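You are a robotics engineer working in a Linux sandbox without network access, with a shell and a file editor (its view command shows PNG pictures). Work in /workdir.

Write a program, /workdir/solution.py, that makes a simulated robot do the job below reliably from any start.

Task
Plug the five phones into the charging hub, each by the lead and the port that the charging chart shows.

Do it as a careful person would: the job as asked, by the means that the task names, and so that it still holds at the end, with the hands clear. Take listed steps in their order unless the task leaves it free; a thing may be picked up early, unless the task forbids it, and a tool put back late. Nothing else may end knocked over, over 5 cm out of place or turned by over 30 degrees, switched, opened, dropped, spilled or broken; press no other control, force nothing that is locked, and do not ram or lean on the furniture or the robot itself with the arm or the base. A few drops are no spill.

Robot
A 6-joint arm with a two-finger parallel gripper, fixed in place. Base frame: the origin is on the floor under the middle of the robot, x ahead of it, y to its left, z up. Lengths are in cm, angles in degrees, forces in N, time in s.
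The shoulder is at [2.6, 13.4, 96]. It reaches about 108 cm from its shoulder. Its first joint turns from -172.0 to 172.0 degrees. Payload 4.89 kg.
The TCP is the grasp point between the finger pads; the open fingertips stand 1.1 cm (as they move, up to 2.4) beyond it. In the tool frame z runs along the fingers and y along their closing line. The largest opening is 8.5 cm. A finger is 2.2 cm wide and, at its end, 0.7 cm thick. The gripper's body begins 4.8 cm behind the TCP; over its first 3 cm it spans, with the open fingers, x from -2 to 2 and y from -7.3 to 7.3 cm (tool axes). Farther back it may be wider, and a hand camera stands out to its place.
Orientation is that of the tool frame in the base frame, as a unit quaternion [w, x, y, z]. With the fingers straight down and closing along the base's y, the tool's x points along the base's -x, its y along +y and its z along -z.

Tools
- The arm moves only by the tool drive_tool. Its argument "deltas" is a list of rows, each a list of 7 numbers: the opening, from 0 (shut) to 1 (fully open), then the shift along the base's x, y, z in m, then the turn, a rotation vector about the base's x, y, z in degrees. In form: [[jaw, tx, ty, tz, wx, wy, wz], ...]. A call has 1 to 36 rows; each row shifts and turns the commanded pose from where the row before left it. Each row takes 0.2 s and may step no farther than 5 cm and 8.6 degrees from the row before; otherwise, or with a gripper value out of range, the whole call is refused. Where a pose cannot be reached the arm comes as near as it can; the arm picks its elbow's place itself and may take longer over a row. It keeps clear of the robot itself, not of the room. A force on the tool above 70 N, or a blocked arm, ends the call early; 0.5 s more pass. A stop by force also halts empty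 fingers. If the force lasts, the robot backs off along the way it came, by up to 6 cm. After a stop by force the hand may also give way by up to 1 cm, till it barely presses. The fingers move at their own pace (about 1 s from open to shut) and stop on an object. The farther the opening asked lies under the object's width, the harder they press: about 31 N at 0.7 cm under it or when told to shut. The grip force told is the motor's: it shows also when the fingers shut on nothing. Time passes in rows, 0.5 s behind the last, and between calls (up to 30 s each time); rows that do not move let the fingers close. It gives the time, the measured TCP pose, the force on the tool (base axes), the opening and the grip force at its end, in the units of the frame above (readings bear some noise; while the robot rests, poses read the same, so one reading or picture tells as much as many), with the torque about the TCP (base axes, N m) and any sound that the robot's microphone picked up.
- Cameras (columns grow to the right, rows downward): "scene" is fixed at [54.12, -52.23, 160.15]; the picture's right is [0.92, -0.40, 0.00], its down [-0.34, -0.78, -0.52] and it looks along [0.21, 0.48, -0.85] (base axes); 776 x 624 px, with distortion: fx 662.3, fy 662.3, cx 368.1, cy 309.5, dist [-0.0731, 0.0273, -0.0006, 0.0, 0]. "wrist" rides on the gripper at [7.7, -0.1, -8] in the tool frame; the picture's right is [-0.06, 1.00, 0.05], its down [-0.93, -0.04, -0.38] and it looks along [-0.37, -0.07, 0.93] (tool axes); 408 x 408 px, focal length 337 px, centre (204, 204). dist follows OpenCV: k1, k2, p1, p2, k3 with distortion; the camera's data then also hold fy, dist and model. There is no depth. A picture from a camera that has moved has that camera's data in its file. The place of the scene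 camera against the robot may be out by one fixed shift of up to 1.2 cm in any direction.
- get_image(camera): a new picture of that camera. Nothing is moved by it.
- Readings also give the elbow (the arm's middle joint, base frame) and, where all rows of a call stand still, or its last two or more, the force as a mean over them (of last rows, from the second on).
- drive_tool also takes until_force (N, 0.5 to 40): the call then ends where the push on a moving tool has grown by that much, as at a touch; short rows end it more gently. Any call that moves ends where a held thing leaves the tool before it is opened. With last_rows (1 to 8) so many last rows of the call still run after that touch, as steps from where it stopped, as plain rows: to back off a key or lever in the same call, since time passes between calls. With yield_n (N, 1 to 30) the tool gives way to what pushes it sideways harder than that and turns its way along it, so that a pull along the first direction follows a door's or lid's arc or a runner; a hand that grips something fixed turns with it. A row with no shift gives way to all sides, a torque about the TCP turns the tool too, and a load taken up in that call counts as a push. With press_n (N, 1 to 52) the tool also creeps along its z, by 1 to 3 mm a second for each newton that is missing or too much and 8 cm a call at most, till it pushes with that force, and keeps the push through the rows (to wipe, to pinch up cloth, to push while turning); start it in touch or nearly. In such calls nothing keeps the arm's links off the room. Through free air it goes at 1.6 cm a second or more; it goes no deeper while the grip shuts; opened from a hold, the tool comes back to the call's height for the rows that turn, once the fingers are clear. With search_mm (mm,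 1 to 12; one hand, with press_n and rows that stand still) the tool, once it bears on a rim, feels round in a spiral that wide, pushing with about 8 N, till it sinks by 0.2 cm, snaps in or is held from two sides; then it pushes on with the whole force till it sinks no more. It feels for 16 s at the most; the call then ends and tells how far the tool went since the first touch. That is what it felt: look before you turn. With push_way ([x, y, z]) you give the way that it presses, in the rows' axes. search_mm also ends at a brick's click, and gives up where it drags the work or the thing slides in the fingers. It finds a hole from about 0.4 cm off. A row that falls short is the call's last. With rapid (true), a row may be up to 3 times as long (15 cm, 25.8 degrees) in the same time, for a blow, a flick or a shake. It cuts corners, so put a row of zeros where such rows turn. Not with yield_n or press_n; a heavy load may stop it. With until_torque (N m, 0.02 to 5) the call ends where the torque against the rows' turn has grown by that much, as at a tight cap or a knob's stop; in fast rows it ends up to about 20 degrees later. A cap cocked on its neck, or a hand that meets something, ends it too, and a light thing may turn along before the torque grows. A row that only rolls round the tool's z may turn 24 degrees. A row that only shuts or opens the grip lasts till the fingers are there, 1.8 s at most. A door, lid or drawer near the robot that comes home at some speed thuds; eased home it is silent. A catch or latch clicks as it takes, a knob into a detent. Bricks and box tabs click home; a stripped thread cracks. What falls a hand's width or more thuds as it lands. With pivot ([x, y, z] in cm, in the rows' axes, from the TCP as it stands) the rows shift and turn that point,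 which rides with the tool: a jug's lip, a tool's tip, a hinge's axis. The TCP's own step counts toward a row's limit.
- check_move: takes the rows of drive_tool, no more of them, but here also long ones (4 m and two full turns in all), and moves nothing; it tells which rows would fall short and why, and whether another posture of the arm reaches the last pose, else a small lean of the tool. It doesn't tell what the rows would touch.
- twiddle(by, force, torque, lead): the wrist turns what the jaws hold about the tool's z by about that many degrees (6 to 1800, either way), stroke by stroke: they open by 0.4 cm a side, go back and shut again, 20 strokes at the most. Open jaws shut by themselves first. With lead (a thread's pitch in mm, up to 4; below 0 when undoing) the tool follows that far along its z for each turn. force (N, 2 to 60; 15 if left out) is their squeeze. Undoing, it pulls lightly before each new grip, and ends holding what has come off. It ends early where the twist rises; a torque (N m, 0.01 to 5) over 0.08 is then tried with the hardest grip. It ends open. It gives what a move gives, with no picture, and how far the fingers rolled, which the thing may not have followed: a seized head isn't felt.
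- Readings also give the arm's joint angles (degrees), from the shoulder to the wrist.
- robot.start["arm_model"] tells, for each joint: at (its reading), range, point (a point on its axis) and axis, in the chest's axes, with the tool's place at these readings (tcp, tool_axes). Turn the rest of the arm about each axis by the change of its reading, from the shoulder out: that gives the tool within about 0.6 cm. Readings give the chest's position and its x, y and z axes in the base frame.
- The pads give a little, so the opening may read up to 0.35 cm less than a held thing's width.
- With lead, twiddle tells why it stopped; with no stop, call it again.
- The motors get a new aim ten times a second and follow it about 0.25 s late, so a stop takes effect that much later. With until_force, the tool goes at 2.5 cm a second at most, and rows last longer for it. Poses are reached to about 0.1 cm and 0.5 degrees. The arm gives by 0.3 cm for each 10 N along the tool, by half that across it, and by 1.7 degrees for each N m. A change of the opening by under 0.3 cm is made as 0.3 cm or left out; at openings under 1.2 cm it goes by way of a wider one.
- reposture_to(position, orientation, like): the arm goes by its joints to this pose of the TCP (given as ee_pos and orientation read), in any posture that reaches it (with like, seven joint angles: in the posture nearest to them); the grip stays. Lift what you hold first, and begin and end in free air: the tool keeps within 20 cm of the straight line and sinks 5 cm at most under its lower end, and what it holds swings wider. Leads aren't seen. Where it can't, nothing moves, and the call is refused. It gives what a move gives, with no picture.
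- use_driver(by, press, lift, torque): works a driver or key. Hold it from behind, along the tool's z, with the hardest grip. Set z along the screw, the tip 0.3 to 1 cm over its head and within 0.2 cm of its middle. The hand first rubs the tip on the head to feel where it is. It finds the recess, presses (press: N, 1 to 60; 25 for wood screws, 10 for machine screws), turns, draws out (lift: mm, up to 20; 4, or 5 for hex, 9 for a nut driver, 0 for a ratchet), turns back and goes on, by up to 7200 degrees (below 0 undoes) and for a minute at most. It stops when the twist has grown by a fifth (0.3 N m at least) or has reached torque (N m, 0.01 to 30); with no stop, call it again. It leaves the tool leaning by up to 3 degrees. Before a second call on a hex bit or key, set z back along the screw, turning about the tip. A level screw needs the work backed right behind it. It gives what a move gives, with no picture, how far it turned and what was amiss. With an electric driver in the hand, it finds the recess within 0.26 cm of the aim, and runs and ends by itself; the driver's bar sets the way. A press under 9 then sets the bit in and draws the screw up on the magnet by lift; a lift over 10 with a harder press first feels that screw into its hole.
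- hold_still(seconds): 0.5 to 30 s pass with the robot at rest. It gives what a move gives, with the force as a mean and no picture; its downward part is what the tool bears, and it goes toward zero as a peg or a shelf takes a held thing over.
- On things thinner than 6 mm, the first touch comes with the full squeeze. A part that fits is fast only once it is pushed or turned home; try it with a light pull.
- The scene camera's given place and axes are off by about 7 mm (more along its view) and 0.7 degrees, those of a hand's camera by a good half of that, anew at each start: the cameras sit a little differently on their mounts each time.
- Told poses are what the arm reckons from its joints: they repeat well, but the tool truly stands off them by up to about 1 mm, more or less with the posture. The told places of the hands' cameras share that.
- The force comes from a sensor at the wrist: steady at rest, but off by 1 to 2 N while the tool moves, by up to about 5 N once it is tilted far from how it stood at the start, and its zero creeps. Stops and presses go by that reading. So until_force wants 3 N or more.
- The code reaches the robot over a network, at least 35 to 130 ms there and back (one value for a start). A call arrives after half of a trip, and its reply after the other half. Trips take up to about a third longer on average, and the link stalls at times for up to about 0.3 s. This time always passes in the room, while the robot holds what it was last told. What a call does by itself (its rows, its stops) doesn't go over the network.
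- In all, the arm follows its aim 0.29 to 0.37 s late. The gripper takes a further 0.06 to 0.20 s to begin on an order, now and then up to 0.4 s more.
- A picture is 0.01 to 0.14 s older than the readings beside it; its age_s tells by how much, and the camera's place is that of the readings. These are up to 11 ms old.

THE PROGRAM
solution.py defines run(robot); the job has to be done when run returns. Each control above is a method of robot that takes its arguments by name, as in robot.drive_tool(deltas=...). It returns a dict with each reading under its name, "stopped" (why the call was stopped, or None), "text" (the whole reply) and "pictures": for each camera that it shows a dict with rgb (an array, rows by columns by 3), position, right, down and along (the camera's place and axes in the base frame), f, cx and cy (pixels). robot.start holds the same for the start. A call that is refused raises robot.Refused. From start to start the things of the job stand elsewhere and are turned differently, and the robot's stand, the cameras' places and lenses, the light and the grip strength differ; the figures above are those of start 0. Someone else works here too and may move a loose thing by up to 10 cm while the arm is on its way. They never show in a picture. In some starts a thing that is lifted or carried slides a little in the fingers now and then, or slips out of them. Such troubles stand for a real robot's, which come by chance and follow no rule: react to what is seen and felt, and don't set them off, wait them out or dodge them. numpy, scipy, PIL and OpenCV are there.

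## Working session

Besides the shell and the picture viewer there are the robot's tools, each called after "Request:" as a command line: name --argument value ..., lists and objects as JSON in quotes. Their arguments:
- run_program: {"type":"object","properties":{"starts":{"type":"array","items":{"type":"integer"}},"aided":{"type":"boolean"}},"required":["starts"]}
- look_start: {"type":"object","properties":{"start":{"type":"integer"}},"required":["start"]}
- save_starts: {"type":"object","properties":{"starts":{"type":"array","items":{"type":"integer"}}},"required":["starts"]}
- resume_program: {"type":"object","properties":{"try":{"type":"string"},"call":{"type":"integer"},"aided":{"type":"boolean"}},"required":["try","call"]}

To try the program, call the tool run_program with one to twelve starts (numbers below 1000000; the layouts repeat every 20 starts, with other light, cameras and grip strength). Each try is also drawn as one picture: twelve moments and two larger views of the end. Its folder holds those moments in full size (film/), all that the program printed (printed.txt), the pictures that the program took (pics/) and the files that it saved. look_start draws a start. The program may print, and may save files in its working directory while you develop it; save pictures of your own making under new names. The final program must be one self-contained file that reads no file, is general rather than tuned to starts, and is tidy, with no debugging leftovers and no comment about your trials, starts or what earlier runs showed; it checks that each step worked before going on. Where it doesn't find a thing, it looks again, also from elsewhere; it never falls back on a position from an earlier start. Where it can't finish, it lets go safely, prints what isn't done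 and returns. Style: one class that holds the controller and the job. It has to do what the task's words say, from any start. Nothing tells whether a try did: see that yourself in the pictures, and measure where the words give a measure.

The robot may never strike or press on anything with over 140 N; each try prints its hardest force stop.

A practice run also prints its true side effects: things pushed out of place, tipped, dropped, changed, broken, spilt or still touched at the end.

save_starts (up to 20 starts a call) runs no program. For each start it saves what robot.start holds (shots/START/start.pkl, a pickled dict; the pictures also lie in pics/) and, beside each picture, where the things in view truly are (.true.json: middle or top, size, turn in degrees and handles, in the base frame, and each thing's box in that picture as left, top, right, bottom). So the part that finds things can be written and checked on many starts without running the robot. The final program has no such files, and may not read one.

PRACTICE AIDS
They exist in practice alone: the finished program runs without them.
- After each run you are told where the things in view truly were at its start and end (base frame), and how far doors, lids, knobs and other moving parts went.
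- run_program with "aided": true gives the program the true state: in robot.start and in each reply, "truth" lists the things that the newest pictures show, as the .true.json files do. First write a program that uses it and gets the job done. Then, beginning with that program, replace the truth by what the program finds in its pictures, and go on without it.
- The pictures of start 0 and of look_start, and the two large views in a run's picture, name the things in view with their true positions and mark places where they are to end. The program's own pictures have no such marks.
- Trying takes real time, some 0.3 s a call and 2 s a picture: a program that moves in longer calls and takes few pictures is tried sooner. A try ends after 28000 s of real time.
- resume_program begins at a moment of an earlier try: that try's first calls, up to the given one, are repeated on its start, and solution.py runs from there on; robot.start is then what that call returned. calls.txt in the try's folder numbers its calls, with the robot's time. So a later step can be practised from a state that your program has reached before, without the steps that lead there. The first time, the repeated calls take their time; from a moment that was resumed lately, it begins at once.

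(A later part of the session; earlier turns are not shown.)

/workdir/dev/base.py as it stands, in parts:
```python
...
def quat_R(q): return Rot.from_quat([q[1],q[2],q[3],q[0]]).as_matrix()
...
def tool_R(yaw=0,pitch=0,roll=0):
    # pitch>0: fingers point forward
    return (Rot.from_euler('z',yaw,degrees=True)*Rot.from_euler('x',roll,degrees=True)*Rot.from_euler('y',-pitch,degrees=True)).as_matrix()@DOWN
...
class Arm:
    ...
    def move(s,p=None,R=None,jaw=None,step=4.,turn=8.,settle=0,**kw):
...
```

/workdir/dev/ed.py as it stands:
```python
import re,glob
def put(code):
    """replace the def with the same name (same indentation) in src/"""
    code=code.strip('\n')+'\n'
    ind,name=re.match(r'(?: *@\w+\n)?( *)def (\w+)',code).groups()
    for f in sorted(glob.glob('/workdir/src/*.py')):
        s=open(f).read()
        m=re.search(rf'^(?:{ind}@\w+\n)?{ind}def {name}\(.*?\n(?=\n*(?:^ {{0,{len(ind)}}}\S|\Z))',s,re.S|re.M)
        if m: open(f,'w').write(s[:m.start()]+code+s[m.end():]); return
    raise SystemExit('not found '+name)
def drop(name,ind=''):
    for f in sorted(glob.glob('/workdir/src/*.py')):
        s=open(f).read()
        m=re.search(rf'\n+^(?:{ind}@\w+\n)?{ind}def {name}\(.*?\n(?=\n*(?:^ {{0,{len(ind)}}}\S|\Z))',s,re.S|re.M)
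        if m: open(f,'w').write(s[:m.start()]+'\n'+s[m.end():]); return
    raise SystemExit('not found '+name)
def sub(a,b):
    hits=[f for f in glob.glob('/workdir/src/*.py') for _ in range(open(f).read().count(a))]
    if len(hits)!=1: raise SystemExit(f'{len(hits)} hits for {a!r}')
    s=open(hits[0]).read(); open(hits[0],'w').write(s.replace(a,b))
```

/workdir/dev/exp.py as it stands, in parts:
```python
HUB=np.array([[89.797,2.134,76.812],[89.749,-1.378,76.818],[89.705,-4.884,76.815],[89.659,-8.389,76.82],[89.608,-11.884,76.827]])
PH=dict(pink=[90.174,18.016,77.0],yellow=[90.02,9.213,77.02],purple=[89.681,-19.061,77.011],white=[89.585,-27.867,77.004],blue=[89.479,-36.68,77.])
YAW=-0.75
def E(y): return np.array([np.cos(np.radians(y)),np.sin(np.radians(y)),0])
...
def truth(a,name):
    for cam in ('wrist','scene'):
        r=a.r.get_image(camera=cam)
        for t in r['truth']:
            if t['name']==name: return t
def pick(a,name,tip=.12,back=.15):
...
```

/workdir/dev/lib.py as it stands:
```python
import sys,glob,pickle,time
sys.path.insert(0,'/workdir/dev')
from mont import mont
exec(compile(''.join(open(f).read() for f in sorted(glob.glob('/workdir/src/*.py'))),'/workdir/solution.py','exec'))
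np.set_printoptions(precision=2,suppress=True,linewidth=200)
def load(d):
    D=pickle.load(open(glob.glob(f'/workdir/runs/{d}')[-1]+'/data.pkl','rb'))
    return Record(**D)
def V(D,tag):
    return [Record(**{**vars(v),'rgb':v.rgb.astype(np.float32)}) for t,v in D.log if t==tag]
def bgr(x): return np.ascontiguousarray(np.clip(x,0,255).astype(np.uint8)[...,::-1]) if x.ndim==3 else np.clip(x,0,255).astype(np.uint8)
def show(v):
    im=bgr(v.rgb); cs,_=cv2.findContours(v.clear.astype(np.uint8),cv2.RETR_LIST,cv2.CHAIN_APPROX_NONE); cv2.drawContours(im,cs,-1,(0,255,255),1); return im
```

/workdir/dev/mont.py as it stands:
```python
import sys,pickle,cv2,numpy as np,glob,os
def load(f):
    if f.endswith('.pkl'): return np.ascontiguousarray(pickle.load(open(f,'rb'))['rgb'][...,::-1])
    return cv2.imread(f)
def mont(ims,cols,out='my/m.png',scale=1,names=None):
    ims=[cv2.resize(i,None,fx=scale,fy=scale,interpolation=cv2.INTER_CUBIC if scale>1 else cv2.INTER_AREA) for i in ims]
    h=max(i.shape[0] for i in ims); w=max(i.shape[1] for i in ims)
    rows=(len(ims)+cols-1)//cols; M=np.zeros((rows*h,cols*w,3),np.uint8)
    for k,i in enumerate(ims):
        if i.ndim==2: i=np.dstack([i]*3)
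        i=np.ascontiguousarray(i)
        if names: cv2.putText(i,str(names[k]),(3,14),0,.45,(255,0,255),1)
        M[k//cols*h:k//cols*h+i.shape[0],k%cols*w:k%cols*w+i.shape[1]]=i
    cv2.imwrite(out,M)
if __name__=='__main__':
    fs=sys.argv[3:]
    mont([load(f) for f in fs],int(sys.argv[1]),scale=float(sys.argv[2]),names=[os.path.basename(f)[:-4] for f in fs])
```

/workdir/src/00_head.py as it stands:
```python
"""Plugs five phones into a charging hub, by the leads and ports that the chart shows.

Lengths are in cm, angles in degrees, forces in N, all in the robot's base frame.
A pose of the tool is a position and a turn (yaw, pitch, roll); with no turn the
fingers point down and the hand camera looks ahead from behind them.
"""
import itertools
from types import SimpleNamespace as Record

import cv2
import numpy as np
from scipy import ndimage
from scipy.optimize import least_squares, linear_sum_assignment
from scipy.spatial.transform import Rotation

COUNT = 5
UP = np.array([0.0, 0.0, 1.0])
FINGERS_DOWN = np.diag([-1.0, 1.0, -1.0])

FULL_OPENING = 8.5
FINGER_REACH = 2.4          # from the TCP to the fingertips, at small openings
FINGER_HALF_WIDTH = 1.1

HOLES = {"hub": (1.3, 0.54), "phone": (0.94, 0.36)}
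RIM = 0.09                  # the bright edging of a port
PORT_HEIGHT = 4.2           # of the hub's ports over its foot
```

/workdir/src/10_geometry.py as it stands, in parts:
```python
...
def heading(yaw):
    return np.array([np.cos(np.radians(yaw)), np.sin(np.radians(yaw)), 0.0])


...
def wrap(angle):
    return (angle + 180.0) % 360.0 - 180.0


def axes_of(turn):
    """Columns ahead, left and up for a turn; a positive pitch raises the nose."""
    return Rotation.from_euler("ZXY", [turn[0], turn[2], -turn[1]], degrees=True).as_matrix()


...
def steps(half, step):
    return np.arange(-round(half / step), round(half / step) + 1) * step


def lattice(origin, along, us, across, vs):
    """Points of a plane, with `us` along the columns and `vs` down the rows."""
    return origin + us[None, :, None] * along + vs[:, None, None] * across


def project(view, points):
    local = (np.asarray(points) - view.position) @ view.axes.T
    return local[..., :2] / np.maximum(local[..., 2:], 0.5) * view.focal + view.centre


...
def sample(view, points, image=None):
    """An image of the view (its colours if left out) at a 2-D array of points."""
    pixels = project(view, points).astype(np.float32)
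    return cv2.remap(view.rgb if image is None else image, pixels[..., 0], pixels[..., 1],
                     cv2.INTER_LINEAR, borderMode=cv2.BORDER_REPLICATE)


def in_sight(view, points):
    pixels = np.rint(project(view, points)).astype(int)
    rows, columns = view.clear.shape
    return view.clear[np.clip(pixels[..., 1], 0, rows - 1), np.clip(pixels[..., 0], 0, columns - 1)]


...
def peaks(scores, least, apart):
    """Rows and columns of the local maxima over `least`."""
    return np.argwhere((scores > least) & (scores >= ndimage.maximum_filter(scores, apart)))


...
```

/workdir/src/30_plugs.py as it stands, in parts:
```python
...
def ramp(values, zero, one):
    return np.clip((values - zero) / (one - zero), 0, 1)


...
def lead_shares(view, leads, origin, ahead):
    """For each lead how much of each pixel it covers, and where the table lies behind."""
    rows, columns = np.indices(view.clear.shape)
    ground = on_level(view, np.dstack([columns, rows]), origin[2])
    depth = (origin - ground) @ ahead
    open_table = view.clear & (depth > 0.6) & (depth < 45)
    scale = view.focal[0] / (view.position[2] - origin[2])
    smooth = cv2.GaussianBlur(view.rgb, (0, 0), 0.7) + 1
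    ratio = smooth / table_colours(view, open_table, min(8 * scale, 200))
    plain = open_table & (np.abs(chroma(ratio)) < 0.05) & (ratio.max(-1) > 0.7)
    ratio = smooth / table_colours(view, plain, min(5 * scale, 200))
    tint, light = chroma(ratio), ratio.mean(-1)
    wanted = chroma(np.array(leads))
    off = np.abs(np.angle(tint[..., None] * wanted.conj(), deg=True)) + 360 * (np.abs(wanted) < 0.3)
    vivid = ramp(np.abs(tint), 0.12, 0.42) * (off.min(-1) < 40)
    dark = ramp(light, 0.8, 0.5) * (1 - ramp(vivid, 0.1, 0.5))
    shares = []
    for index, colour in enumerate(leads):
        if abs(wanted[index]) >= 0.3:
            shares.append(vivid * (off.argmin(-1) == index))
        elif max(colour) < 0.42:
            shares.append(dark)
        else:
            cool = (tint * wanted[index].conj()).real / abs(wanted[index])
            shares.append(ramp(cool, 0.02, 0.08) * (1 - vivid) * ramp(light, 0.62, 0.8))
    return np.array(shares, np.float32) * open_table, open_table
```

View /workdir/my/m.png

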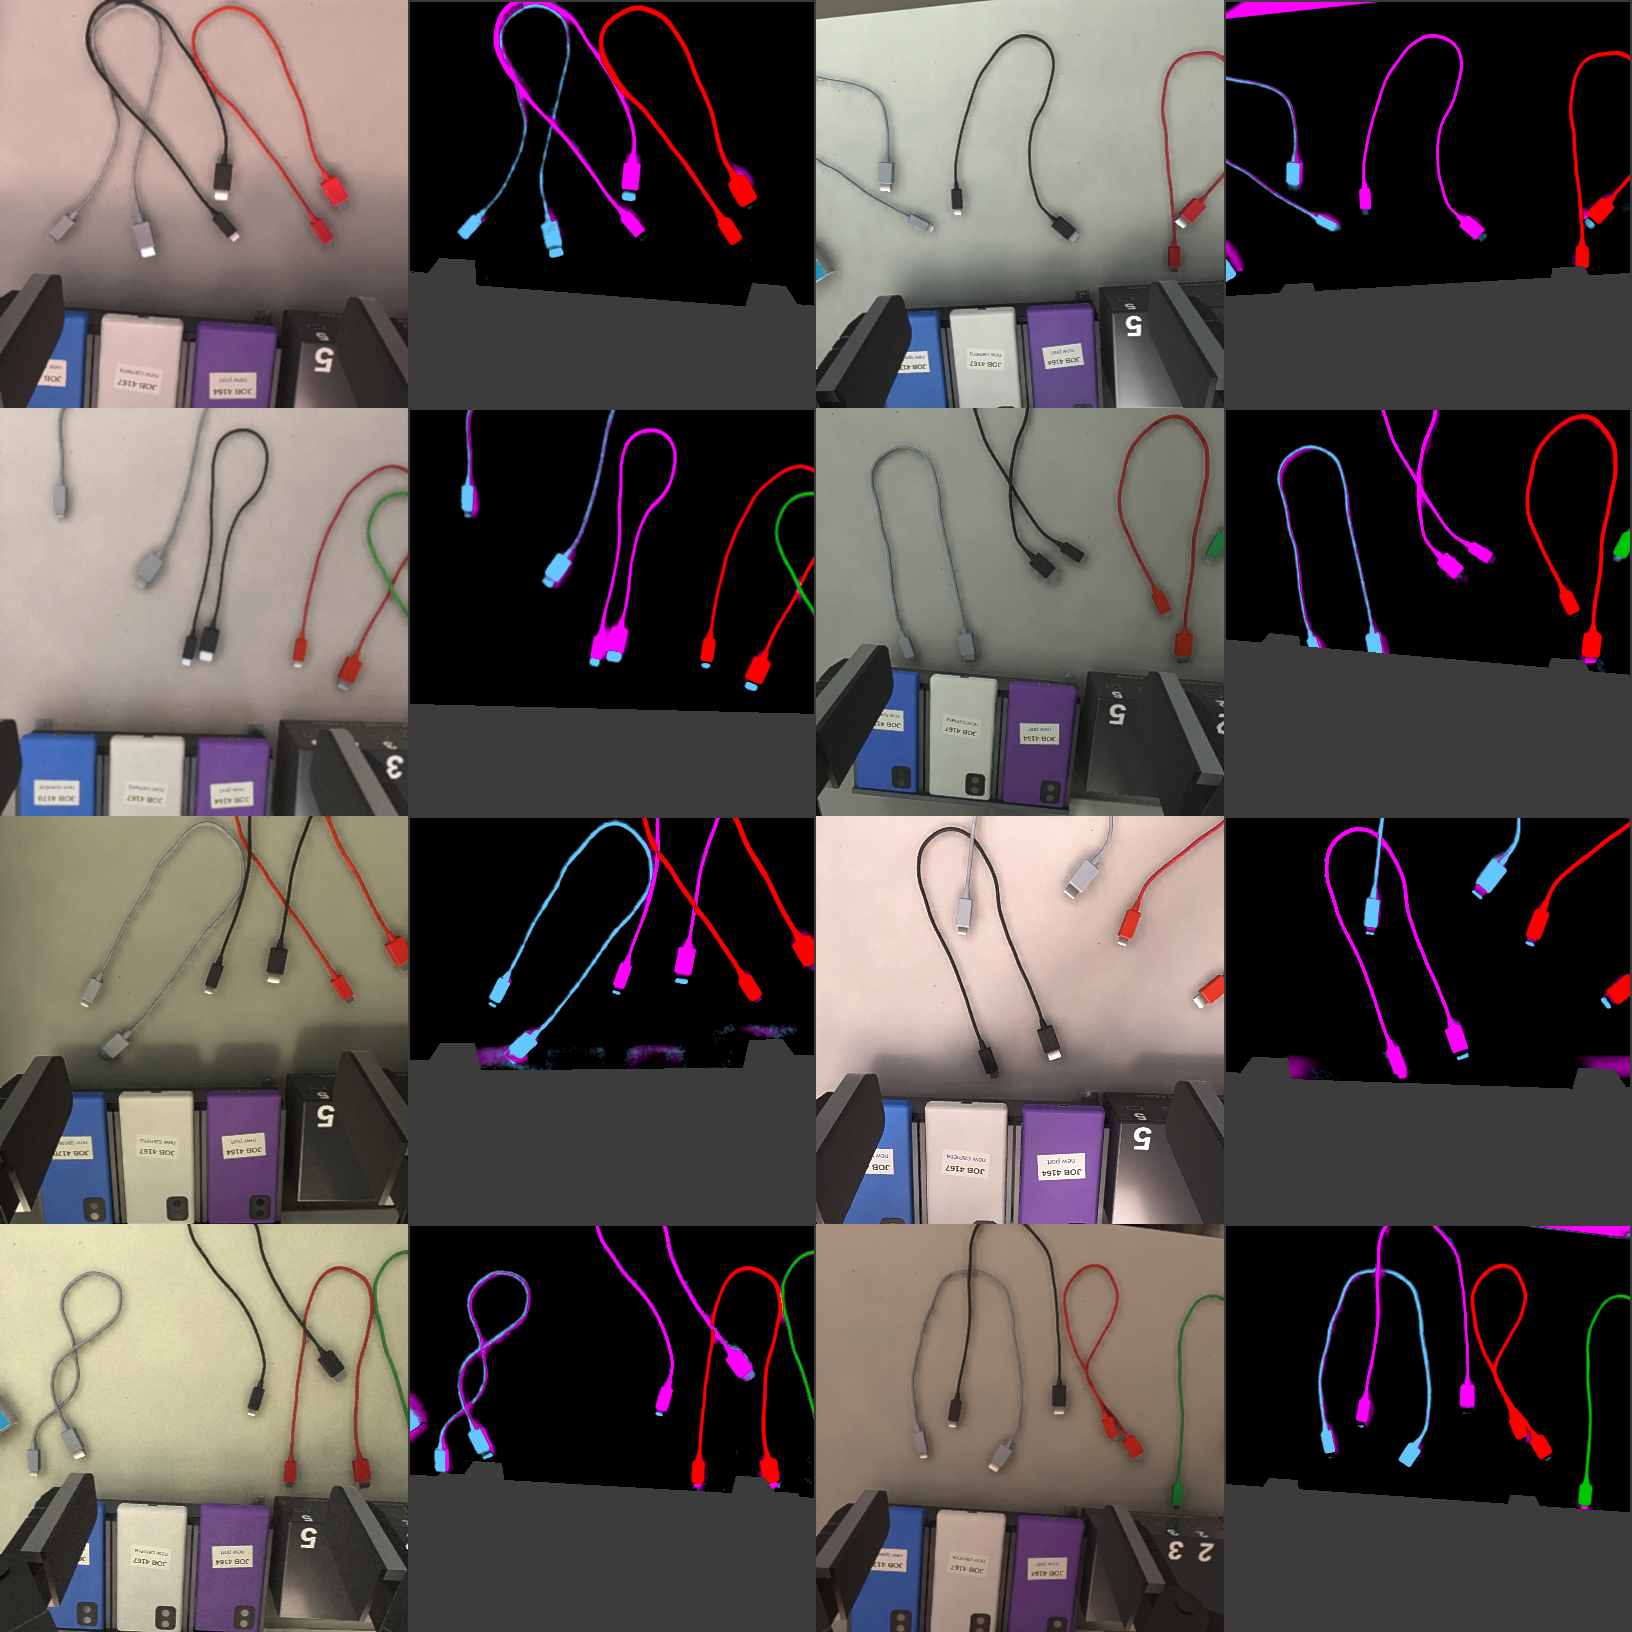

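```bash
cd /workdir && cat dev/base.py dev/exp.py
```

```text
import pickle, time
import numpy as np, cv2
from scipy.spatial.transform import Rotation as Rot
VERB=False

def quat_R(q): return Rot.from_quat([q[1],q[2],q[3],q[0]]).as_matrix()
DOWN=np.diag([-1.,1.,-1.])
def tool_R(yaw=0,pitch=0,roll=0):
    # pitch>0: fingers point forward
    return (Rot.from_euler('z',yaw,degrees=True)*Rot.from_euler('x',roll,degrees=True)*Rot.from_euler('y',-pitch,degrees=True)).as_matrix()@DOWN
class Cam:
    def __init__(s,p):
        s.rgb=p.get('rgb'); s.pos=np.array(p['position'],float)
        s.R=np.array([p['right'],p['down'],p['along']],float)
        s.K=np.array([[p['f'],0,p['cx']],[0,p.get('fy',p['f']),p['cy']],[0,0,1.]])
        s.dist=np.array(p['dist'],float) if p.get('dist') is not None else np.zeros(5)
    def project(s,P):
        P=np.asarray(P,float); c=(P-s.pos)@s.R.T
        x,y=c[...,0]/c[...,2],c[...,1]/c[...,2]; r=x*x+y*y
        k1,k2,p1,p2,k3=s.dist; g=1+r*(k1+r*(k2+r*k3))
        u=x*g+2*p1*x*y+p2*(r+2*x*x); v=y*g+p1*(r+2*y*y)+2*p2*x*y
        return np.stack([u*s.K[0,0]+s.K[0,2],v*s.K[1,1]+s.K[1,2]],-1)
    def ray(s,uv):
        uv=np.asarray(uv,float)
        n=cv2.undistortPoints(uv.reshape(-1,1,2),s.K,s.dist).reshape(uv.shape)
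        return np.concatenate([n,np.ones(uv.shape[:-1]+(1,))],-1)@s.R
    def at_z(s,uv,z):
        d=s.ray(uv); return s.pos+d*((z-s.pos[2])/d[...,2:3])
class Arm:
    def __init__(s,robot):
        s.r=robot; s.last=robot.start
        s.p=np.array(s.last['ee_pos'],float); s.R=quat_R(s.last['orientation']); s.jaw=min(1,s.last['grip_width']/8.5); s.n=0
    def move(s,p=None,R=None,jaw=None,step=4.,turn=8.,settle=0,**kw):
        p=s.p if p is None else np.array(p,float); R=s.R if R is None else R
        if jaw is not None: s.jaw=jaw/8.5
        d=p-s.p; w=Rot.from_matrix(R@s.R.T).as_rotvec(degrees=True)
        n=int(max(1,np.ceil(np.linalg.norm(d)/step),np.ceil(np.linalg.norm(w)/turn)))
        rows=[[s.jaw,*(d/n/100),*(w/n)]]*n+[[s.jaw,0,0,0,0,0,0]]*settle
        rows=[[float(x) for x in r] for r in rows]
        t=time.time()
        for i in range(0,len(rows),36):
            s.last=s.r.drive_tool(deltas=rows[i:i+36],**kw)
            if s.last['stopped']: break
        s.p,s.R=p,R
        off=np.linalg.norm(s.last['ee_pos']-p); ang=np.degrees(Rot.from_matrix(quat_R(s.last['orientation'])@R.T).magnitude())
        if (off>.3 or ang>1.2) and np.linalg.norm(s.last['ft_force'])<4 and not s.last['stopped']: print('SHORT',{k:v for k,v in s.last.items() if k not in ('text','truth','chest axes','chest position','elbow')})
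        if s.last['stopped'] or (off>.3 or ang>1.2) and np.linalg.norm(s.last['ft_force'])<4:
            s.p=np.array(s.last['ee_pos'],float); s.R=quat_R(s.last['orientation'])
        if VERB: print('move',np.round(p,2),'->',s.last['ee_pos'],'F',s.last['ft_force'],'w',s.last['grip_width'],'t',s.last['time'],s.last['stopped'])
        return s.last
    def look(s,name,cam='wrist'):
        t=time.time()
        r=s.r.get_image(camera=cam); p=dict(r['pictures'][cam])
        p['ee_pos']=r.get('ee_pos',s.last['ee_pos']); p['orientation']=r.get('orientation',s.last['orientation']); p['truth']=r.get('truth')
        pickle.dump(p,open(f'{name}.pkl','wb'))
        pass
        return r

    def view(s,target,dist,yaw,tilt,roll=0):
        # camera axis tilt from vertical
        w=s.r.start['pictures']['wrist']; R0=quat_R(s.r.start['orientation'])
        t=R0.T@(w['position']-np.array(s.r.start['ee_pos'])); ax=R0.T@w['along']
        lean=np.degrees(np.arctan2(-ax[0],ax[2]))
        R=tool_R(yaw,tilt-lean,roll)
        p=np.array(target)-R@(ax*dist+t)
        return s.move(p,R,settle=2)
HUB=np.array([[89.797,2.134,76.812],[89.749,-1.378,76.818],[89.705,-4.884,76.815],[89.659,-8.389,76.82],[89.608,-11.884,76.827]])
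PH=dict(pink=[90.174,18.016,77.0],yellow=[90.02,9.213,77.02],purple=[89.681,-19.061,77.011],white=[89.585,-27.867,77.004],blue=[89.479,-36.68,77.])
YAW=-0.75
def E(y): return np.array([np.cos(np.radians(y)),np.sin(np.radians(y)),0])
Z=np.array([0,0,1.])
def truth(a,name):
    for cam in ('wrist','scene'):
        r=a.r.get_image(camera=cam)
        for t in r['truth']:
            if t['name']==name: return t
def pick(a,name,tip=.12,back=.15):
    t=truth(a,name); yaw=t['yaw']+90; c=np.array(t['centre'])+E(yaw)*(0.1 if 'small' in name else 0)
    p=c-E(yaw)*back; p[2]=75.0+tip
    a.move([*a.p[:2],84]); a.move([*p[:2],84],tool_R(yaw),jaw=t['size'][0]+.7)
    a.move(p+Z*2,settle=1); a.move(p,step=.5,settle=1); a.look('pre_'+name.replace(' ','_'))
    a.move(jaw=0); a.move(settle=2); a.look('shut_'+name.replace(' ','_'))
    dz=a.last['ee_pos'][2]-(72.6+(0.38 if 'small' in name else .45))
    a.move(p+Z*7,step=2,settle=1); a.look('up_'+name.replace(' ','_')); print(truth(a,name),a.last['grip_force'])
    return dz,back+(1.22+.7 if 'small' in name else 1.27+.95)
```

```bash
cd /workdir && cat dev/base.py dev/exp.py > solution.py && cat >> solution.py <<'EOF'

np.set_printoptions(precision=2,suppress=True)
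def run(robot):
    a=Arm(robot)
    for name,port,offs in (('wide red plug',HUB[0],[(0,0),(0,.2),(0,-.3),(.3,0),(-.25,.25)]),('small red plug',np.array(PH['purple']),[(0.1,-.35)]),('small black plug',np.array(PH['yellow']),[(.3,.2)])):
        dz,reach=pick(a,name)
        for dy,ddz in offs:
            q=port+Z*(dz+ddz)-E(YAW)*reach+E(YAW+90)*dy
            a.move(q-E(YAW)*3,tool_R(YAW)); a.move(q-E(YAW)*.2,settle=2); t=a.last['time']
            r=robot.drive_tool(deltas=[[0,0,0,0,0,0,0]]*5,press_n=26,search_mm=4,push_way=E(YAW).tolist())
            print(name,dy,ddz,'dt %.1f'%(r['time']-t),np.array(r['ee_pos'])-q,r['ft_force'],r.get('heard'),r['stopped'],{k:v for k,v in r.items() if k not in a.last and k not in('heard',)})
            a.p=np.array(r['ee_pos']); a.R=quat_R(r['orientation']); a.last=r
            r=robot.drive_tool(deltas=[[0,0,0,0,0,0,0]]*3); print('   after',np.array(r['ee_pos'])-q,r['ft_force'], {k:v for k,v in truth(a,name).items() if k in ('centre','tilt','yaw')})
        a.move(jaw=2.4); a.move(a.p+Z*5)
EOF
```

```text
(no output)
```

Request:
run_program --starts '[0]' --aided true

```text
start 0: the program ran to its end; ended at 122 s after 77 calls; force stops 0; side effects: none; picture: runs/010_start0/film.png
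truly, at the start (base frame, cm): red lead middle [71.2, -3.7, 72.8]; wide red plug middle [86.7, -1.5, 73.0], turned -112.0 degrees; small red plug middle [80.0, -8.7, 73.0], turned -75.0 degrees; green lead middle [74.2, 9.9, 73.0]; wide green plug middle [83.9, 13.0, 73.0], turned -100.0 degrees; small green plug middle [87.7, 12.3, 73.0], turned -60.0 degrees; grey lead middle [63.8, -34.5, 72.8]; wide grey plug middle [73.3, -29.1, 73.0], turned -95.0 degrees; small grey plug middle [78.3, -34.3, 73.0], turned -90.0 degrees; black lead middle [66.2, -17.6, 72.8]; wide black plug middle [79.9, -16.4, 73.0], turned -119.0 degrees; small black plug middle [75.6, -27.3, 73.0], turned -94.0 degrees; orange lead middle [64.8, 10.4, 72.8]; wide orange plug middle [79.1, 17.2, 73.0], turned -80.0 degrees; small orange plug middle [73.5, 11.5, 73.0], turned -70.0 degrees
truly, at the end (base frame, cm): red lead middle [76.6, -8.4, 74.0]; wide red plug middle [88.2, 2.1, 76.9], turned -89.0 degrees; small red plug middle [88.5, -18.8, 73.1], turned -107.0 degrees; green lead middle [74.2, 9.9, 73.0]; wide green plug middle [83.9, 13.0, 73.0], turned -100.0 degrees; small green plug middle [87.7, 12.3, 73.0], turned -60.0 degrees; grey lead middle [63.9, -34.5, 72.8]; wide grey plug middle [73.5, -28.8, 73.0], turned -89.0 degrees; small grey plug middle [78.3, -34.3, 73.0], turned -88.0 degrees; black lead middle [66.1, -17.5, 72.8]; wide black plug middle [79.9, -16.4, 73.0], turned -119.0 degrees; small black plug middle [75.7, -27.2, 73.0], turned -95.0 degrees; orange lead middle [64.8, 10.4, 72.8]; wide orange plug middle [79.1, 17.2, 73.0], turned -80.0 degrees; small orange plug middle [73.5, 11.5, 73.0], turned -70.0 degrees; yellow phone middle [97.8, 9.1, 77.0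], turned -91.0 degrees
ld from two sides; the commanded pose is now the measured one'}
   after [ 1.25 -0.01 -0.07] [-1.5, 0.5, 3.6] {'centre': [88.4, 2.1, 77.0], 'yaw': -91.0, 'tilt': 85}
wide red plug 0 -0.3 dt 6.6 [1.27 0.02 0.32] [-2.8, -0.1, 2.8] snap stopped in row 5: it sank and bears again, or is held from two sides; the commanded pose is now the measured one {'the tool went since the first touch': [1.01, 0.05, 0.33], 'stopped in row 5': 'it sank and bears again, or is held from two sides; the commanded pose is now the measured one'}
   after [1.27 0.02 0.32] [-1.8, 0.4, 3.6] {'centre': [88.5, 2.2, 76.8], 'yaw': -91.0, 'tilt': 89}
wide red plug 0.3 0 dt 7.2 [ 1.26 -0.3   0.08] [-2.7, 0.7, 3.0] snap stopped in row 5: it sank and bears again, or is held from two sides; the commanded pose is now the measured one {'the tool went since the first touch': [1.02, -0.31, 0.17], 'stopped in row 5': 'it sank and bears again, or is held from two sides; the commanded pose is now the measured one'}
   after [ 1.26 -0.3   0.08] [-1.9, 0.4, 2.9] {'centre': [88.5, 2.1, 76.9], 'yaw': -91.0, 'tilt': 87}
wide red plug -0.25 0.25 dt 7.6 [ 1.2   0.22 -0.02] [-2.7, -0.8, 0.8] None stopped in row 5: it sank and bears again, or is held from two sides; the commanded pose is now the measured one {'the tool went since the first touch': [0.94, 0.27, 0.06], 'stopped in row 5': 'it sank and bears again, or is held from two sides; the commanded pose is now the measured one'}
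   after [ 1.19  0.22 -0.03] [-1.7, -1.3, 0.1] {'centre': [88.3, 2.1, 77.0], 'yaw': -90.0, 'tilt': 83}
{'name': 'small red plug', 'centre': [80.9, -9.0, 80.0], 'size': [1.3, 0.8, 4.1], 'yaw': -105.0, 'tilt': 90, 'foot_top_z': [79.6, 80.4]} 30.3
small red plug 0.1 -0.35 dt 7.8 [ 1.12  0.17 -0.44] [-2.5, -0.2, 0.6] None stopped in row 5: it sank and bears again, or is held from two sides; the commanded pose is now the measured one {'the tool went since the first touch': [0.93, 0.16, -0.33], 'stopped in row 5': 'it sank and bears again, or is held from two sides; the commanded pose is now the measured one'}
   after [ 1.12  0.15 -0.45] [-0.6, -0.2, 0.6] {'centre': [88.4, -18.8, 76.3], 'yaw': -91.0, 'tilt': 85}
{'name': 'small black plug', 'centre': [75.7, -27.2, 73.0], 'size': [1.3, 0.8, 4.1], 'yaw': -95.0, 'tilt': 90, 'foot_top_z': [72.6, 73.4]} 22.3
small black plug 0.3 0.2 dt 12.7 [ 7.77 -0.13  0.04] [0.1, 0.1, 0.1] None None {}
   after [ 7.77 -0.13  0.04] [-0.1, 0.3, 0.2] {'centre': [75.7, -27.2, 73.0], 'yaw': -95.0, 'tilt': 90}
```

```bash
cd /workdir && cut -c1-200 runs/010_start0/printed.txt | head -6; ls runs/010_start0 runs/010_start0/pics; python3 - <<'EOF'
import pickle,sys,numpy as np
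sys.path.insert(0,'dev')
from mont import mont
ims=[np.ascontiguousarray(pickle.load(open(f'runs/010_start0/{k}_{n}_plug.pkl','rb'))['rgb'][...,::-1]) for n in ('wide_red','small_red','small_black') for k in ('pre','shut','up')]
mont(ims,3,scale=1.0)
EOF
```

```text
{'name': 'wide red plug', 'centre': [86.7, -1.4, 80.0], 'size': [1.7, 0.9, 4.4], 'yaw': -112.0, 'tilt': 90, 'foot_top_z': [79.6, 80.5]} 31.0
wide red plug 0 0 dt 4.8 [ 1.21 -0.02  0.09] [-2.2, 0.3, 2.5] snap stopped in row 5: it sank and bears again, or is held from two sides; the commanded pose is now the measured one {'the tool went sinc
   after [ 1.21 -0.02  0.09] [-0.1, 0.4, 2.6] {'centre': [88.5, 2.2, 76.9], 'yaw': -91.0, 'tilt': 86}
wide red plug 0 0.2 dt 7.1 [ 1.25 -0.01 -0.07] [-2.7, 0.4, 3.4] snap stopped in row 5: it sank and bears again, or is held from two sides; the commanded pose is now the measured one {'the tool went si
   after [ 1.25 -0.01 -0.07] [-1.5, 0.5, 3.6] {'centre': [88.4, 2.1, 77.0], 'yaw': -91.0, 'tilt': 85}
wide red plug 0 -0.3 dt 6.6 [1.27 0.02 0.32] [-2.8, -0.1, 2.8] snap stopped in row 5: it sank and bears again, or is held from two sides; the commanded pose is now the measured one {'the tool went sin
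runs/010_start0:
calls.txt
film
film.png
pics
pre_small_black_plug.pkl
pre_small_red_plug.pkl
pre_wide_red_plug.pkl
printed.txt
shut_small_black_plug.pkl
shut_small_red_plug.pkl
shut_wide_red_plug.pkl
solution.py
up_small_black_plug.pkl
up_small_red_plug.pkl
up_wide_red_plug.pkl

runs/010_start0/pics:
000_scene.json
000_scene.png
000_wrist.json
000_wrist.png
001_wrist.json
001_wrist.png
007_wrist.json
007_wrist.png
010_wrist.json
010_wrist.png
013_wrist.json
013_wrist.png
014_wrist.json
014_wrist.png
020_wrist.json
020_wrist.png
026_wrist.json
026_wrist.png
032_wrist.json
032_wrist.png
038_wrist.json
038_wrist.png
044_wrist.json
044_wrist.png
047_wrist.json
047_wrist.png
053_wrist.json
053_wrist.png
057_wrist.json
057_wrist.png
059_wrist.json
059_wrist.png
060_wrist.json
060_wrist.png
066_wrist.json
066_wrist.png
069_wrist.json
069_wrist.png
075_wrist.json
075_wrist.png
079_wrist.json
079_wrist.png
081_wrist.json
081_wrist.png
082_wrist.json
082_wrist.png
089_wrist.json
089_wrist.png
```

View /workdir/my/m.png

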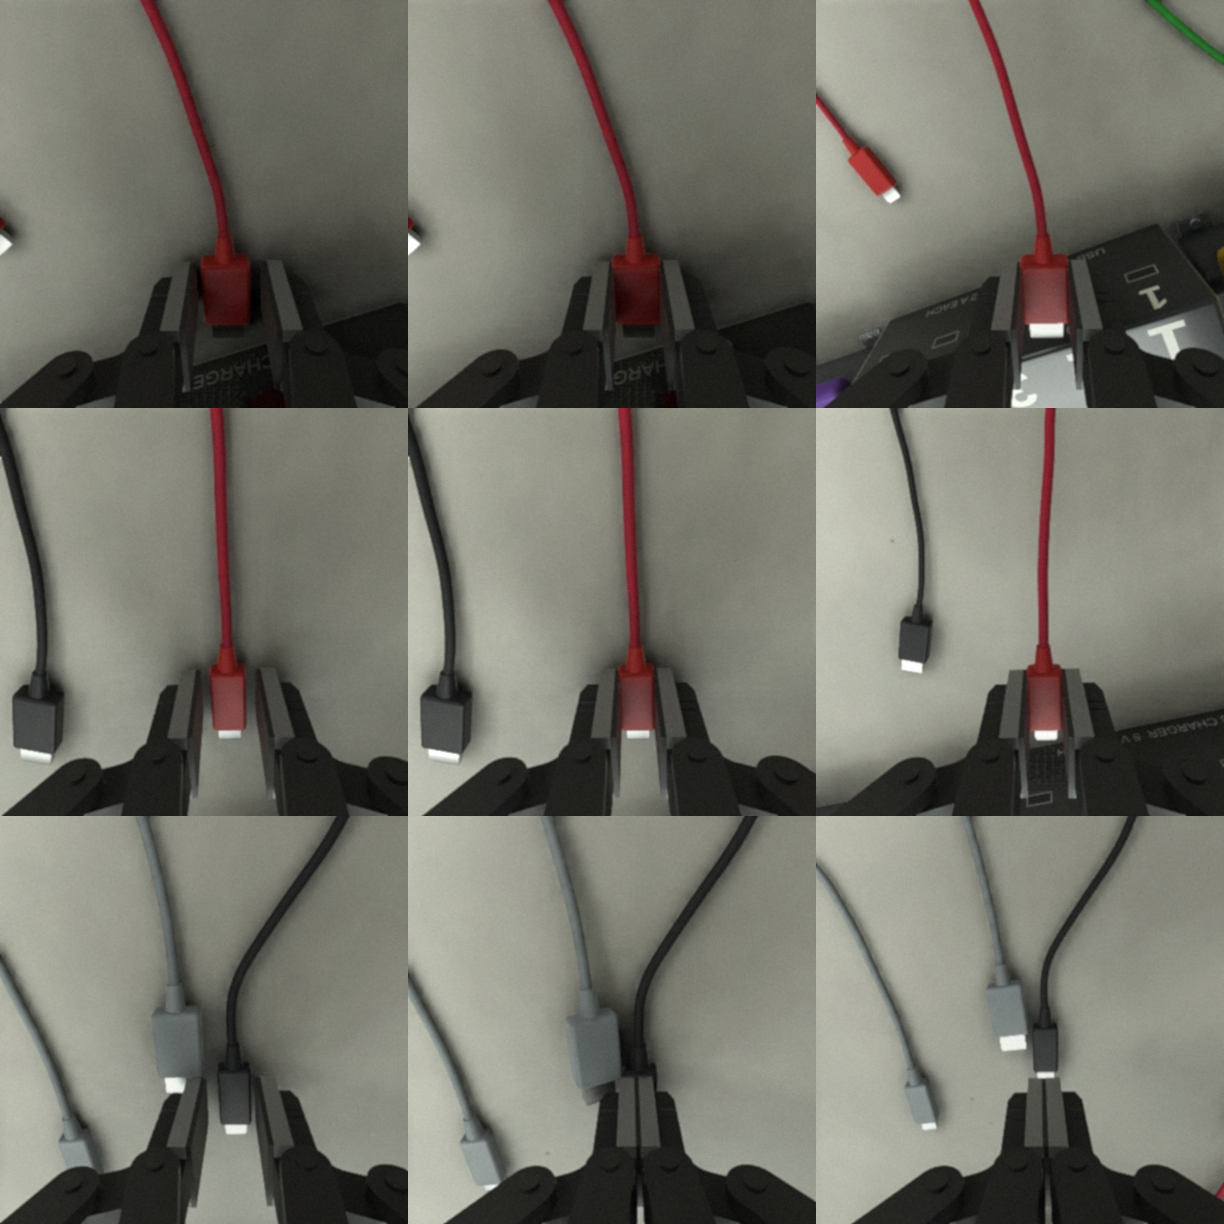

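```bash
cd /workdir && cat > /tmp/e.py <<'EOF'
import sys; sys.path.insert(0,'/workdir/dev')
from ed import *
sub('''PORT_HEIGHT = 4.2           # of the hub's ports over its foot
''','''PORT_HEIGHT = 4.2           # of the hub's ports over its foot

# Length, width and height of a plug's parts, by the kind of port that it fits.
BODIES = {"hub": np.array([2.55, 1.7, 0.9]), "phone": np.array([2.45, 1.25, 0.76])}
TIPS = {"hub": np.array([0.95, 1.25, 0.48]), "phone": np.array([0.7, 0.85, 0.3])}
SLEEVE = np.array([0.9, 0.6, 0.6])
CORD = 0.37                 # diameter
''')
sub("(depth > 0.6)","(depth > 0.1)")
sub("dark = ramp(light, 0.8, 0.5)","dark = ramp(light, 0.74, 0.38)")
EOF
python3 /tmp/e.py; cat >> src/30_plugs.py <<'EOF'


def plug_parts(kind):
    """(place along the plug's axis, size) of its body, its metal tip and its cord's sleeve."""
    body, tip = BODIES[kind], TIPS[kind]
    return [(0.0, body), ((body[0] + tip[0]) / 2, tip), (-(body[0] + SLEEVE[0]) / 2, SLEEVE)]


def outside_plug(plug, points):
    """How far points lie outside a plug, by the largest excess along one of its axes."""
    local = (points - plug.centre) @ axes_of(plug.turn)
    return np.min([(np.abs(local - [shift, 0, 0]) - size / 2).max(-1) for shift, size in plug_parts(plug.kind)], axis=0)


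def box_corners(centre, turn, size):
    return centre + np.array(list(itertools.product((-0.5, 0.5), repeat=3))) * size @ axes_of(turn).T


@functools.lru_cache(None)
def plug_pattern(kind, yaw, step):
    """Weights that answer to a plug seen from above, with its cord behind and none in front."""
    points = lattice(np.zeros(3), heading(0), steps(3.3, step), heading(90), steps(3.3, step))
    along, across = points @ heading(yaw), np.abs(points @ heading(yaw + 90))
    length, width, _ = BODIES[kind] / 2

    def band(first, last, half):
        return ramp(np.maximum(np.maximum(first - along, along - last), across - half), step / 2, -step / 2)

    body, tail = band(-length, length, width), band(-length - 1.3, -length, 0.25)
    ring = band(-length - 0.55, length, width + 0.55) * (1 - band(-length - 0.1, 9, width + 0.1)) * (across > 0.5)
    nose = band(length + TIPS[kind][0], length + 1.8, 0.4) + 0.3 * band(length + 0.1, length + 0.6, width)
    return sum(weight * part / part.sum()
               for weight, part in ((0.8, body), (0.2, tail), (-0.8, ring), (-0.2, nose))).astype(np.float32)


def spot_plugs(views, lead, kind, middle, half_sides, step=0.15):
    """Likely places of one plug on the level of `middle`, best first."""
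    points = lattice(middle, heading(0), steps(half_sides[0], step), heading(90), steps(half_sides[1], step))
    total, weights = 0.0, 1e-6
    for view in views:
        sight = points - view.position
        weight = sample(view, points, view.open) * (sight[..., 2] ** 2 / (sight ** 2).sum(-1)) ** 4
        total, weights = total + weight * sample(view, points, view.shares[lead]), weights + weight
    plan, found, reach = (total / weights).astype(np.float32), [], round(1.2 / step)
    margin = reach + round(3.3 / step)
    padded = np.pad(plan, margin)
    thick = cv2.GaussianBlur(plan, (0, 0), 0.55 / step)
    for row, column in sorted(peaks(thick, 0.33, reach), key=lambda at: abs(thick[tuple(at)] - 0.7))[:30]:
        window = padded[row:row + 2 * margin + 1, column:column + 2 * margin + 1]
        scores = np.array([cv2.matchTemplate(window, plug_pattern(kind, yaw, step), cv2.TM_CCORR)
                           for yaw in range(-180, 180, 8)])
        index, down, right = np.unravel_index(scores.argmax(), scores.shape)
        centre = points[row, column] + step * np.array([right - reach, down - reach, 0])
        found.append(Record(lead=lead, kind=kind, centre=centre, score=float(scores.max()),
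                            turn=np.array([8.0 * index - 180, 0, 0])))
    return sorted((plug for plug in found if plug.score > 0.3), key=lambda plug: -plug.score)


def outline_edges(view, plug, reach):
    """Rows (corner, next corner, pixel x, pixel y) for edges seen near the outline of the plug's body."""
    corners = project(view, box_corners(plug.centre, plug.turn, BODIES[plug.kind]))
    scale = view.focal[0] / ((plug.centre - view.position) @ view.axes[2])
    ring = cv2.convexHull(corners.astype(np.float32), returnPoints=False)[:, 0]
    offsets, edges, tried = steps(reach, 0.025), [], 0
    for first, second in zip(ring, np.roll(ring, -1)):
        side = corners[second] - corners[first]
        count = int(np.linalg.norm(side) / scale / 0.2)
        if not count:
            continue
        outward = np.array([side[1], -side[0]]) / np.linalg.norm(side)
        outward *= np.sign(outward @ (corners[first] - corners.mean(0)))
        pixels = lattice(corners[first], outward * scale, offsets, side, (np.arange(count) + 0.5) / count)
        across = cv2.remap(view.shares[plug.lead], pixels.astype(np.float32), None, cv2.INTER_LINEAR)
        drop = ndimage.gaussian_filter1d(-across, 2.5, order=1, mode="nearest") * 6.3
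        best = (drop * np.exp(-0.7 * (offsets / reach) ** 2)).argmax(1)
        edges += [(first, second, *pixels[row, at]) for row, at in enumerate(best) if drop[row, at] > 0.2]
        tried += count
    return np.array(edges).reshape(-1, 4), tried


def fit_plug(views, plug):
    """The plug moved so that its outline lies on the edges seen; `support` tells how much of it does."""
    start, values = np.concatenate([plug.centre, plug.turn, [0.0]]), np.zeros(7)
    views = [view for view in views if in_sight(view, plug.centre)]

    def misses(change):
        pose = start + change
        box, result = box_corners(pose[:3], pose[3:6], BODIES[plug.kind] + 2 * pose[6]), []
        for view, (edges, _) in zip(views, seen):
            corners = project(view, box)
            first = corners[edges[:, 0].astype(int)]
            side, offset = corners[edges[:, 1].astype(int)] - first, edges[:, 2:] - first
            scale = view.focal[0] / ((pose[:3] - view.position) @ view.axes[2])
            result.append((side[:, 0] * offset[:, 1] - side[:, 1] * offset[:, 0])
                          / (np.linalg.norm(side, axis=1) + 1e-6) / scale)
        return np.concatenate(result + [change * [0.02, 0.02, 0.05, 0.001, 0.006, 0.008, 0.3]])

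    for reach in (0.45, 0.3, 0.2):
        seen = [outline_edges(view, plug, reach) for view in views]
        fit = least_squares(misses, values, loss="cauchy", f_scale=0.2 * reach, max_nfev=15,
                            x_scale=[0.1, 0.1, 0.1, 4, 4, 4, 0.05])
        values = fit.x
        support = (np.abs(fit.fun[:-7]) < 0.08).sum() / max(1, sum(tried for _, tried in seen))
        plug = Record(**{**vars(plug), "centre": (start + values)[:3], "turn": (start + values)[3:6],
                         "support": support, "growth": values[6]})
    return plug
EOF
sed -i 's/^import itertools/import functools\nimport itertools/' src/00_head.py
cat >> dev/lib.py <<'EOF'
NAMES=['red','green','grey','black','orange']
def pname(lead,kind): return ('wide ' if kind=='hub' else 'small ')+NAMES[lead]+' plug'
def prep(D,vs):
    for v in vs:
        v.shares,ok=lead_shares(v,D.leads,D.origin-PORT_HEIGHT*UP,heading(D.yaw)); v.open=ok.astype(np.float32)
    return vs
def err(p,t):
    yaw=t['yaw']+90; c=np.array(t['centre'])+heading(yaw)*(0.1 if p.kind=='phone' else 0)
    return np.r_[(p.centre-c)@axes_of((yaw,0,0)),wrap(p.turn[0]-yaw)]
EOF
cat > dev/t3.py <<'EOF'
from lib import *
E=[];F=[]
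for st in (1,4,5,7,9,14,15,16):
    D=load(f'008_start{st}'); vs=prep(D,V(D,'survey')); table=D.origin[2]-PORT_HEIGHT; t0=time.time()
    for lead in range(5):
      for kind in BODIES:
        mid=D.origin-16*heading(D.yaw); mid[2]=table+BODIES[kind][2]/2
        c=spot_plugs(vs,lead,kind,mid,(22,48)); n=pname(lead,kind); t=D.truth[n]
        e=err(c[0],t); cv=prep(D,V(D,n))
        if not cv: print(st,n,e,[round(x.score,2) for x in c]); continue
        p=fit_plug(cv,c[0]); f=err(p,t); E.append(e); F.append(np.r_[f,p.turn[1:],p.support,p.growth,p.centre[2]-mid[2],lead])
        if lead in(2,3) or t['tilt']<89 or abs(f[:2]).max()>.12: print(st,n[:-5],e,[round(x.score,2) for x in c],'|',F[-1][:-1],t['tilt'])
    print(time.time()-t0)
F=np.array(F)
for l in range(5): print(NAMES[l],F[F[:,-1]==l].mean(0),F[F[:,-1]==l].std(0))
EOF
python3 dev/t3.py
```

```text
1 wide grey [ 0.06 -0.08 -0.03  0.  ] [0.78, 0.68] | [ 0.02 -0.06  0.03  0.43  1.13 -0.13  0.7  -0.05  0.06] 90
1 small grey [-0.03  0.04 -0.   -1.  ] [0.83, 0.73] | [ 0.03 -0.01  0.2   1.25 -1.89 -9.38  0.86 -0.06  0.21] 90
1 wide black [-0.08  0.03 -0.03  1.  ] [0.87, 0.7, 0.58, 0.38, 0.38] | [-0.03  0.03 -0.12 -0.03 -1.43 -2.79  0.79 -0.04 -0.08] 90
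1 small black [ 0.14  0.1  -0.    4.  ] [0.81, 0.75, 0.56, 0.46, 0.45] | [ 0.07  0.03 -0.09  0.26 -0.81 -1.65  0.83 -0.03 -0.09] 90
5.007678508758545
4 wide red [ 5.42  2.37 -0.1  42.  ] [0.81, 0.81] | [ 5.38  2.41 -0.05 43.77  4.09 -3.43  0.44 -0.1   0.05] 90
4 wide grey [ 0.13  0.03 -0.1  -2.  ] [0.78, 0.66, 0.63, 0.59] | [ 0.03  0.12  0.32 -2.16 -6.24 21.16  0.87 -0.07  0.42] 90
4 small grey [ 0.29 -0.07 -0.07  3.  ] [0.8, 0.71, 0.69, 0.67] | [ 0.16  0.02  0.26  1.25  1.24 34.88  0.89 -0.07  0.33] 90
4 wide black [ 0.06  0.13 -0.1   0.  ] [0.87, 0.75, 0.6, 0.6, 0.59, 0.4] | [-0.    0.18 -0.13 -0.79 -3.6  -0.63  0.9  -0.03 -0.03] 90
4 small black [-0.06  0.17 -0.07  0.  ] [0.89, 0.72, 0.62, 0.62, 0.6] | [-0.06  0.17 -0.08 -0.54 -2.02  4.9   0.89 -0.02 -0.01] 90
4 wide orange [-0.04  0.19 -0.1   1.  ] [0.9, 0.82] | [-0.1   0.17 -0.   -0.64 -2.07  4.06  0.82 -0.03  0.1 ] 90
5.0513575077056885
5 wide grey [ 0.03  0.13 -0.06 -1.  ] [0.79, 0.62, 0.39] | [  0.     0.06   0.37  -0.33  -1.36 -15.12   0.84  -0.08   0.44] 90
5 small grey [ 0.15  0.1  -0.03  0.  ] [0.77, 0.68, 0.46, 0.35] | [  0.01   0.12   0.36  -1.2    0.81 -22.98   0.87  -0.09   0.39] 90
5 wide black [-0.02  0.08 -0.06  1.  ] [0.72] | [-0.04  0.07 -0.1  -0.42 -5.51 -2.32  0.81 -0.02 -0.04] 90
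5 small black [-1.45  2.09 -0.03  1.  ] [0.62] | [-1.33  2.01 -0.07  1.55 -5.98 -3.76  0.65  0.09 -0.04] 90
5 small orange [-0.89  0.06 -0.03  4.  ] [0.72, 0.64, 0.48, 0.46] | [-0.87 -0.02  0.03 11.67 -3.75  6.53  0.48 -0.05  0.06] 90
5.134944677352905
7 wide grey [ 0.01 -0.38 -0.01 -2.  ] [0.8, 0.6] | [-0.06  0.    0.14 -0.82 -5.87  3.82  0.76 -0.02  0.16] 90
7 small grey [-0.78 -0.27 -0.08 -2.  ] [0.71, 0.67] | [-0.88 -0.03  0.18 11.    2.6   9.48  0.47 -0.07  0.26] 90
7 wide black [-0.06 -0.19 -0.01 -3.  ] [0.86, 0.69, 0.51, 0.46, 0.39] | [ 0.   -0.   -0.04 -0.94 -1.49  1.43  0.92 -0.03 -0.03] 90
7 small black [ 0.13 -0.03 -0.08  4.  ] [0.83, 0.73, 0.56, 0.53, 0.5] | [ 0.1   0.03 -0.07 -0.85 -2.01 -2.19  0.91 -0.03  0.01] 90
7 wide orange [ 2.15  6.49 -0.01 48.  ] [0.84, 0.74, 0.4, 0.39, 0.39, 0.39, 0.38, 0.37] | [ 2.11  6.57  0.04 43.5   2.63  5.19  0.6  -0.1   0.05] 90
7 small orange [ 0.05 -0.12 -0.18 -4.  ] [0.86, 0.55, 0.48, 0.47, 0.47, 0.47, 0.45, 0.44] | [-0.05  0.02 -0.07 -0.81 -6.49  5.94  0.9   0.01  0.11] 85
5.115828275680542
9 small green [ 0.06 -0.07 -0.05 -1.  ] [0.93, 0.7] | [ 0.13 -0.08 -0.02 -0.01 -0.43  2.37  0.85 -0.03  0.02] 90
9 wide grey [ 0.1  -0.02  0.02  1.  ] [0.86, 0.74, 0.47] | [ 0.09 -0.09  0.31 -0.99  0.38 21.07  0.83 -0.06  0.28] 90
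9 small grey [ 0.21 -0.05 -0.05  0.  ] [0.89, 0.62, 0.55] | [ 0.12 -0.04  0.22 -0.39 -0.24 22.44  0.87 -0.06  0.27] 90
9 wide black [-0.08 -0.1  -0.08  2.  ] [0.9, 0.72] | [-0.06 -0.13 -0.07  0.11 -4.58 -0.54  0.86 -0.04  0.01] 88
9 small black [-0.12 -0.1  -0.05 -2.  ] [0.88, 0.74] | [-0.05 -0.1  -0.08  0.76 -0.4   0.17  0.9  -0.04 -0.03] 90
4.983099699020386
14 wide grey [ 0.12 -0.08  0.02  3.  ] [0.87, 0.76] | [ 0.09  0.05  0.33  0.63  0.52 20.86  0.85 -0.06  0.32] 90
14 small grey [ 0.   -0.07 -0.05  5.  ] [0.85, 0.65] | [ 0.01 -0.02  0.39 -0.68 -4.46 22.81  0.89 -0.05  0.44] 88
14 wide black [0.02 0.07 0.02 1.  ] [0.85, 0.8, 0.34] | [-0.06 -0.04 -0.03  0.42  0.33  4.36  0.8  -0.03 -0.04] 90
14 small black [-0.08  0.07 -0.05  1.  ] [0.85, 0.7, 0.38] | [ 0.01 -0.02 -0.08  0.35 -0.99 -1.79  0.84  0.01 -0.02] 90
14 small orange [-0.03 -0.1  -0.05 -2.  ] [0.86, 0.65, 0.45, 0.41] | [ 0.08 -0.03 -0.06 -0.03 -4.88 -0.16  0.86  0.03 -0.  ] 88
5.045517444610596
15 wide grey [ 0.17 -0.09 -0.06 -2.  ] [0.79, 0.66, 0.51, 0.47, 0.37] | [ -0.     0.04   0.46  -0.34 -11.51   0.65   0.76  -0.08   0.53] 87
15 small grey [ 0.44 -0.07 -0.03  1.  ] [0.77, 0.68, 0.54, 0.51, 0.43] | [  0.06   0.04   0.43   0.97  -0.55 -27.4    0.9   -0.07   0.47] 90
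15 wide black [-0.1   0.05 -0.06  3.  ] [0.89, 0.77] | [ 0.    0.06 -0.05 -0.29 -5.25  0.21  0.87 -0.02  0.01] 87
15 small black [-0.05  0.01 -0.03  4.  ] [0.85, 0.72] | [-0.    0.   -0.04  0.36 -2.09 -3.46  0.9  -0.02 -0.01] 90
5.314146995544434
16 small red [ 3.28  1.94 -0.05 14.  ] [0.63, 0.63, 0.61] | [ 3.5   1.78 -0.06  8.55 -5.85 -2.78  0.57  0.11 -0.01] 88
16 small green [0.06 0.06 0.05 0.  ] [0.87, 0.69] | [ 0.13  0.    0.1  -0.01  0.77 -8.87  0.84  0.02  0.05] 90
16 wide grey [-0.12  0.02  0.02  1.  ] [0.88, 0.81, 0.75, 0.72, 0.69, 0.36] | [ 0.01 -0.08  0.05  0.01  1.26 -8.8   0.82 -0.01  0.04] 90
16 small grey [-12.23  68.35   0.05  79.  ] [0.88, 0.88, 0.83, 0.71, 0.65, 0.45] | [-12.23  68.35   0.05  79.     0.     0.     0.     0.     0.  ] 90
16 wide black [ 0.11  0.11  0.02 -1.  ] [0.86, 0.77, 0.69, 0.58] | [ 0.08  0.05 -0.07  0.52 -1.7  -0.63  0.91 -0.03 -0.09] 90
16 small black [-24.82   9.94   0.05  98.  ] [0.86, 0.84, 0.73, 0.71] | [-24.82   9.94   0.05  98.     0.     0.     0.     0.     0.  ] 90
16 wide orange [-4.9  -8.3   0.02 31.  ] [0.9, 0.78] | [-4.82 -8.29 -0.05 33.9  -0.14 -0.68  0.71 -0.1  -0.06] 90
5.005985498428345
red [ 0.56  0.27 -0.01  3.61 -1.3  -0.24  0.84 -0.    0.02  0.  ] [ 1.5   0.7   0.04 10.56  1.97  4.86  0.13  0.04  0.04  0.  ]
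green [ 0.01  0.02  0.01  0.15 -1.7  -1.35  0.88 -0.02  0.03  1.  ] [0.06 0.07 0.05 0.59 1.2  3.71 0.02 0.02 0.03 0.  ]
grey [-0.78  4.28  0.26  5.48 -1.51  4.59  0.76 -0.06  0.29  2.  ] [ 2.96 16.54  0.13 19.2   3.6  17.69  0.22  0.02  0.16  0.  ]
black [-1.64  0.77 -0.07  6.15 -2.35 -0.54  0.8  -0.02 -0.03  3.  ] [ 6.    2.42  0.04 23.72  1.95  2.39  0.22  0.03  0.03  0.  ]
orange [-0.23 -0.08 -0.03  5.56 -2.36  0.96  0.82 -0.01  0.    4.  ] [ 1.31  2.64  0.04 12.96  2.02  4.64  0.12  0.04  0.06  0.  ]
```

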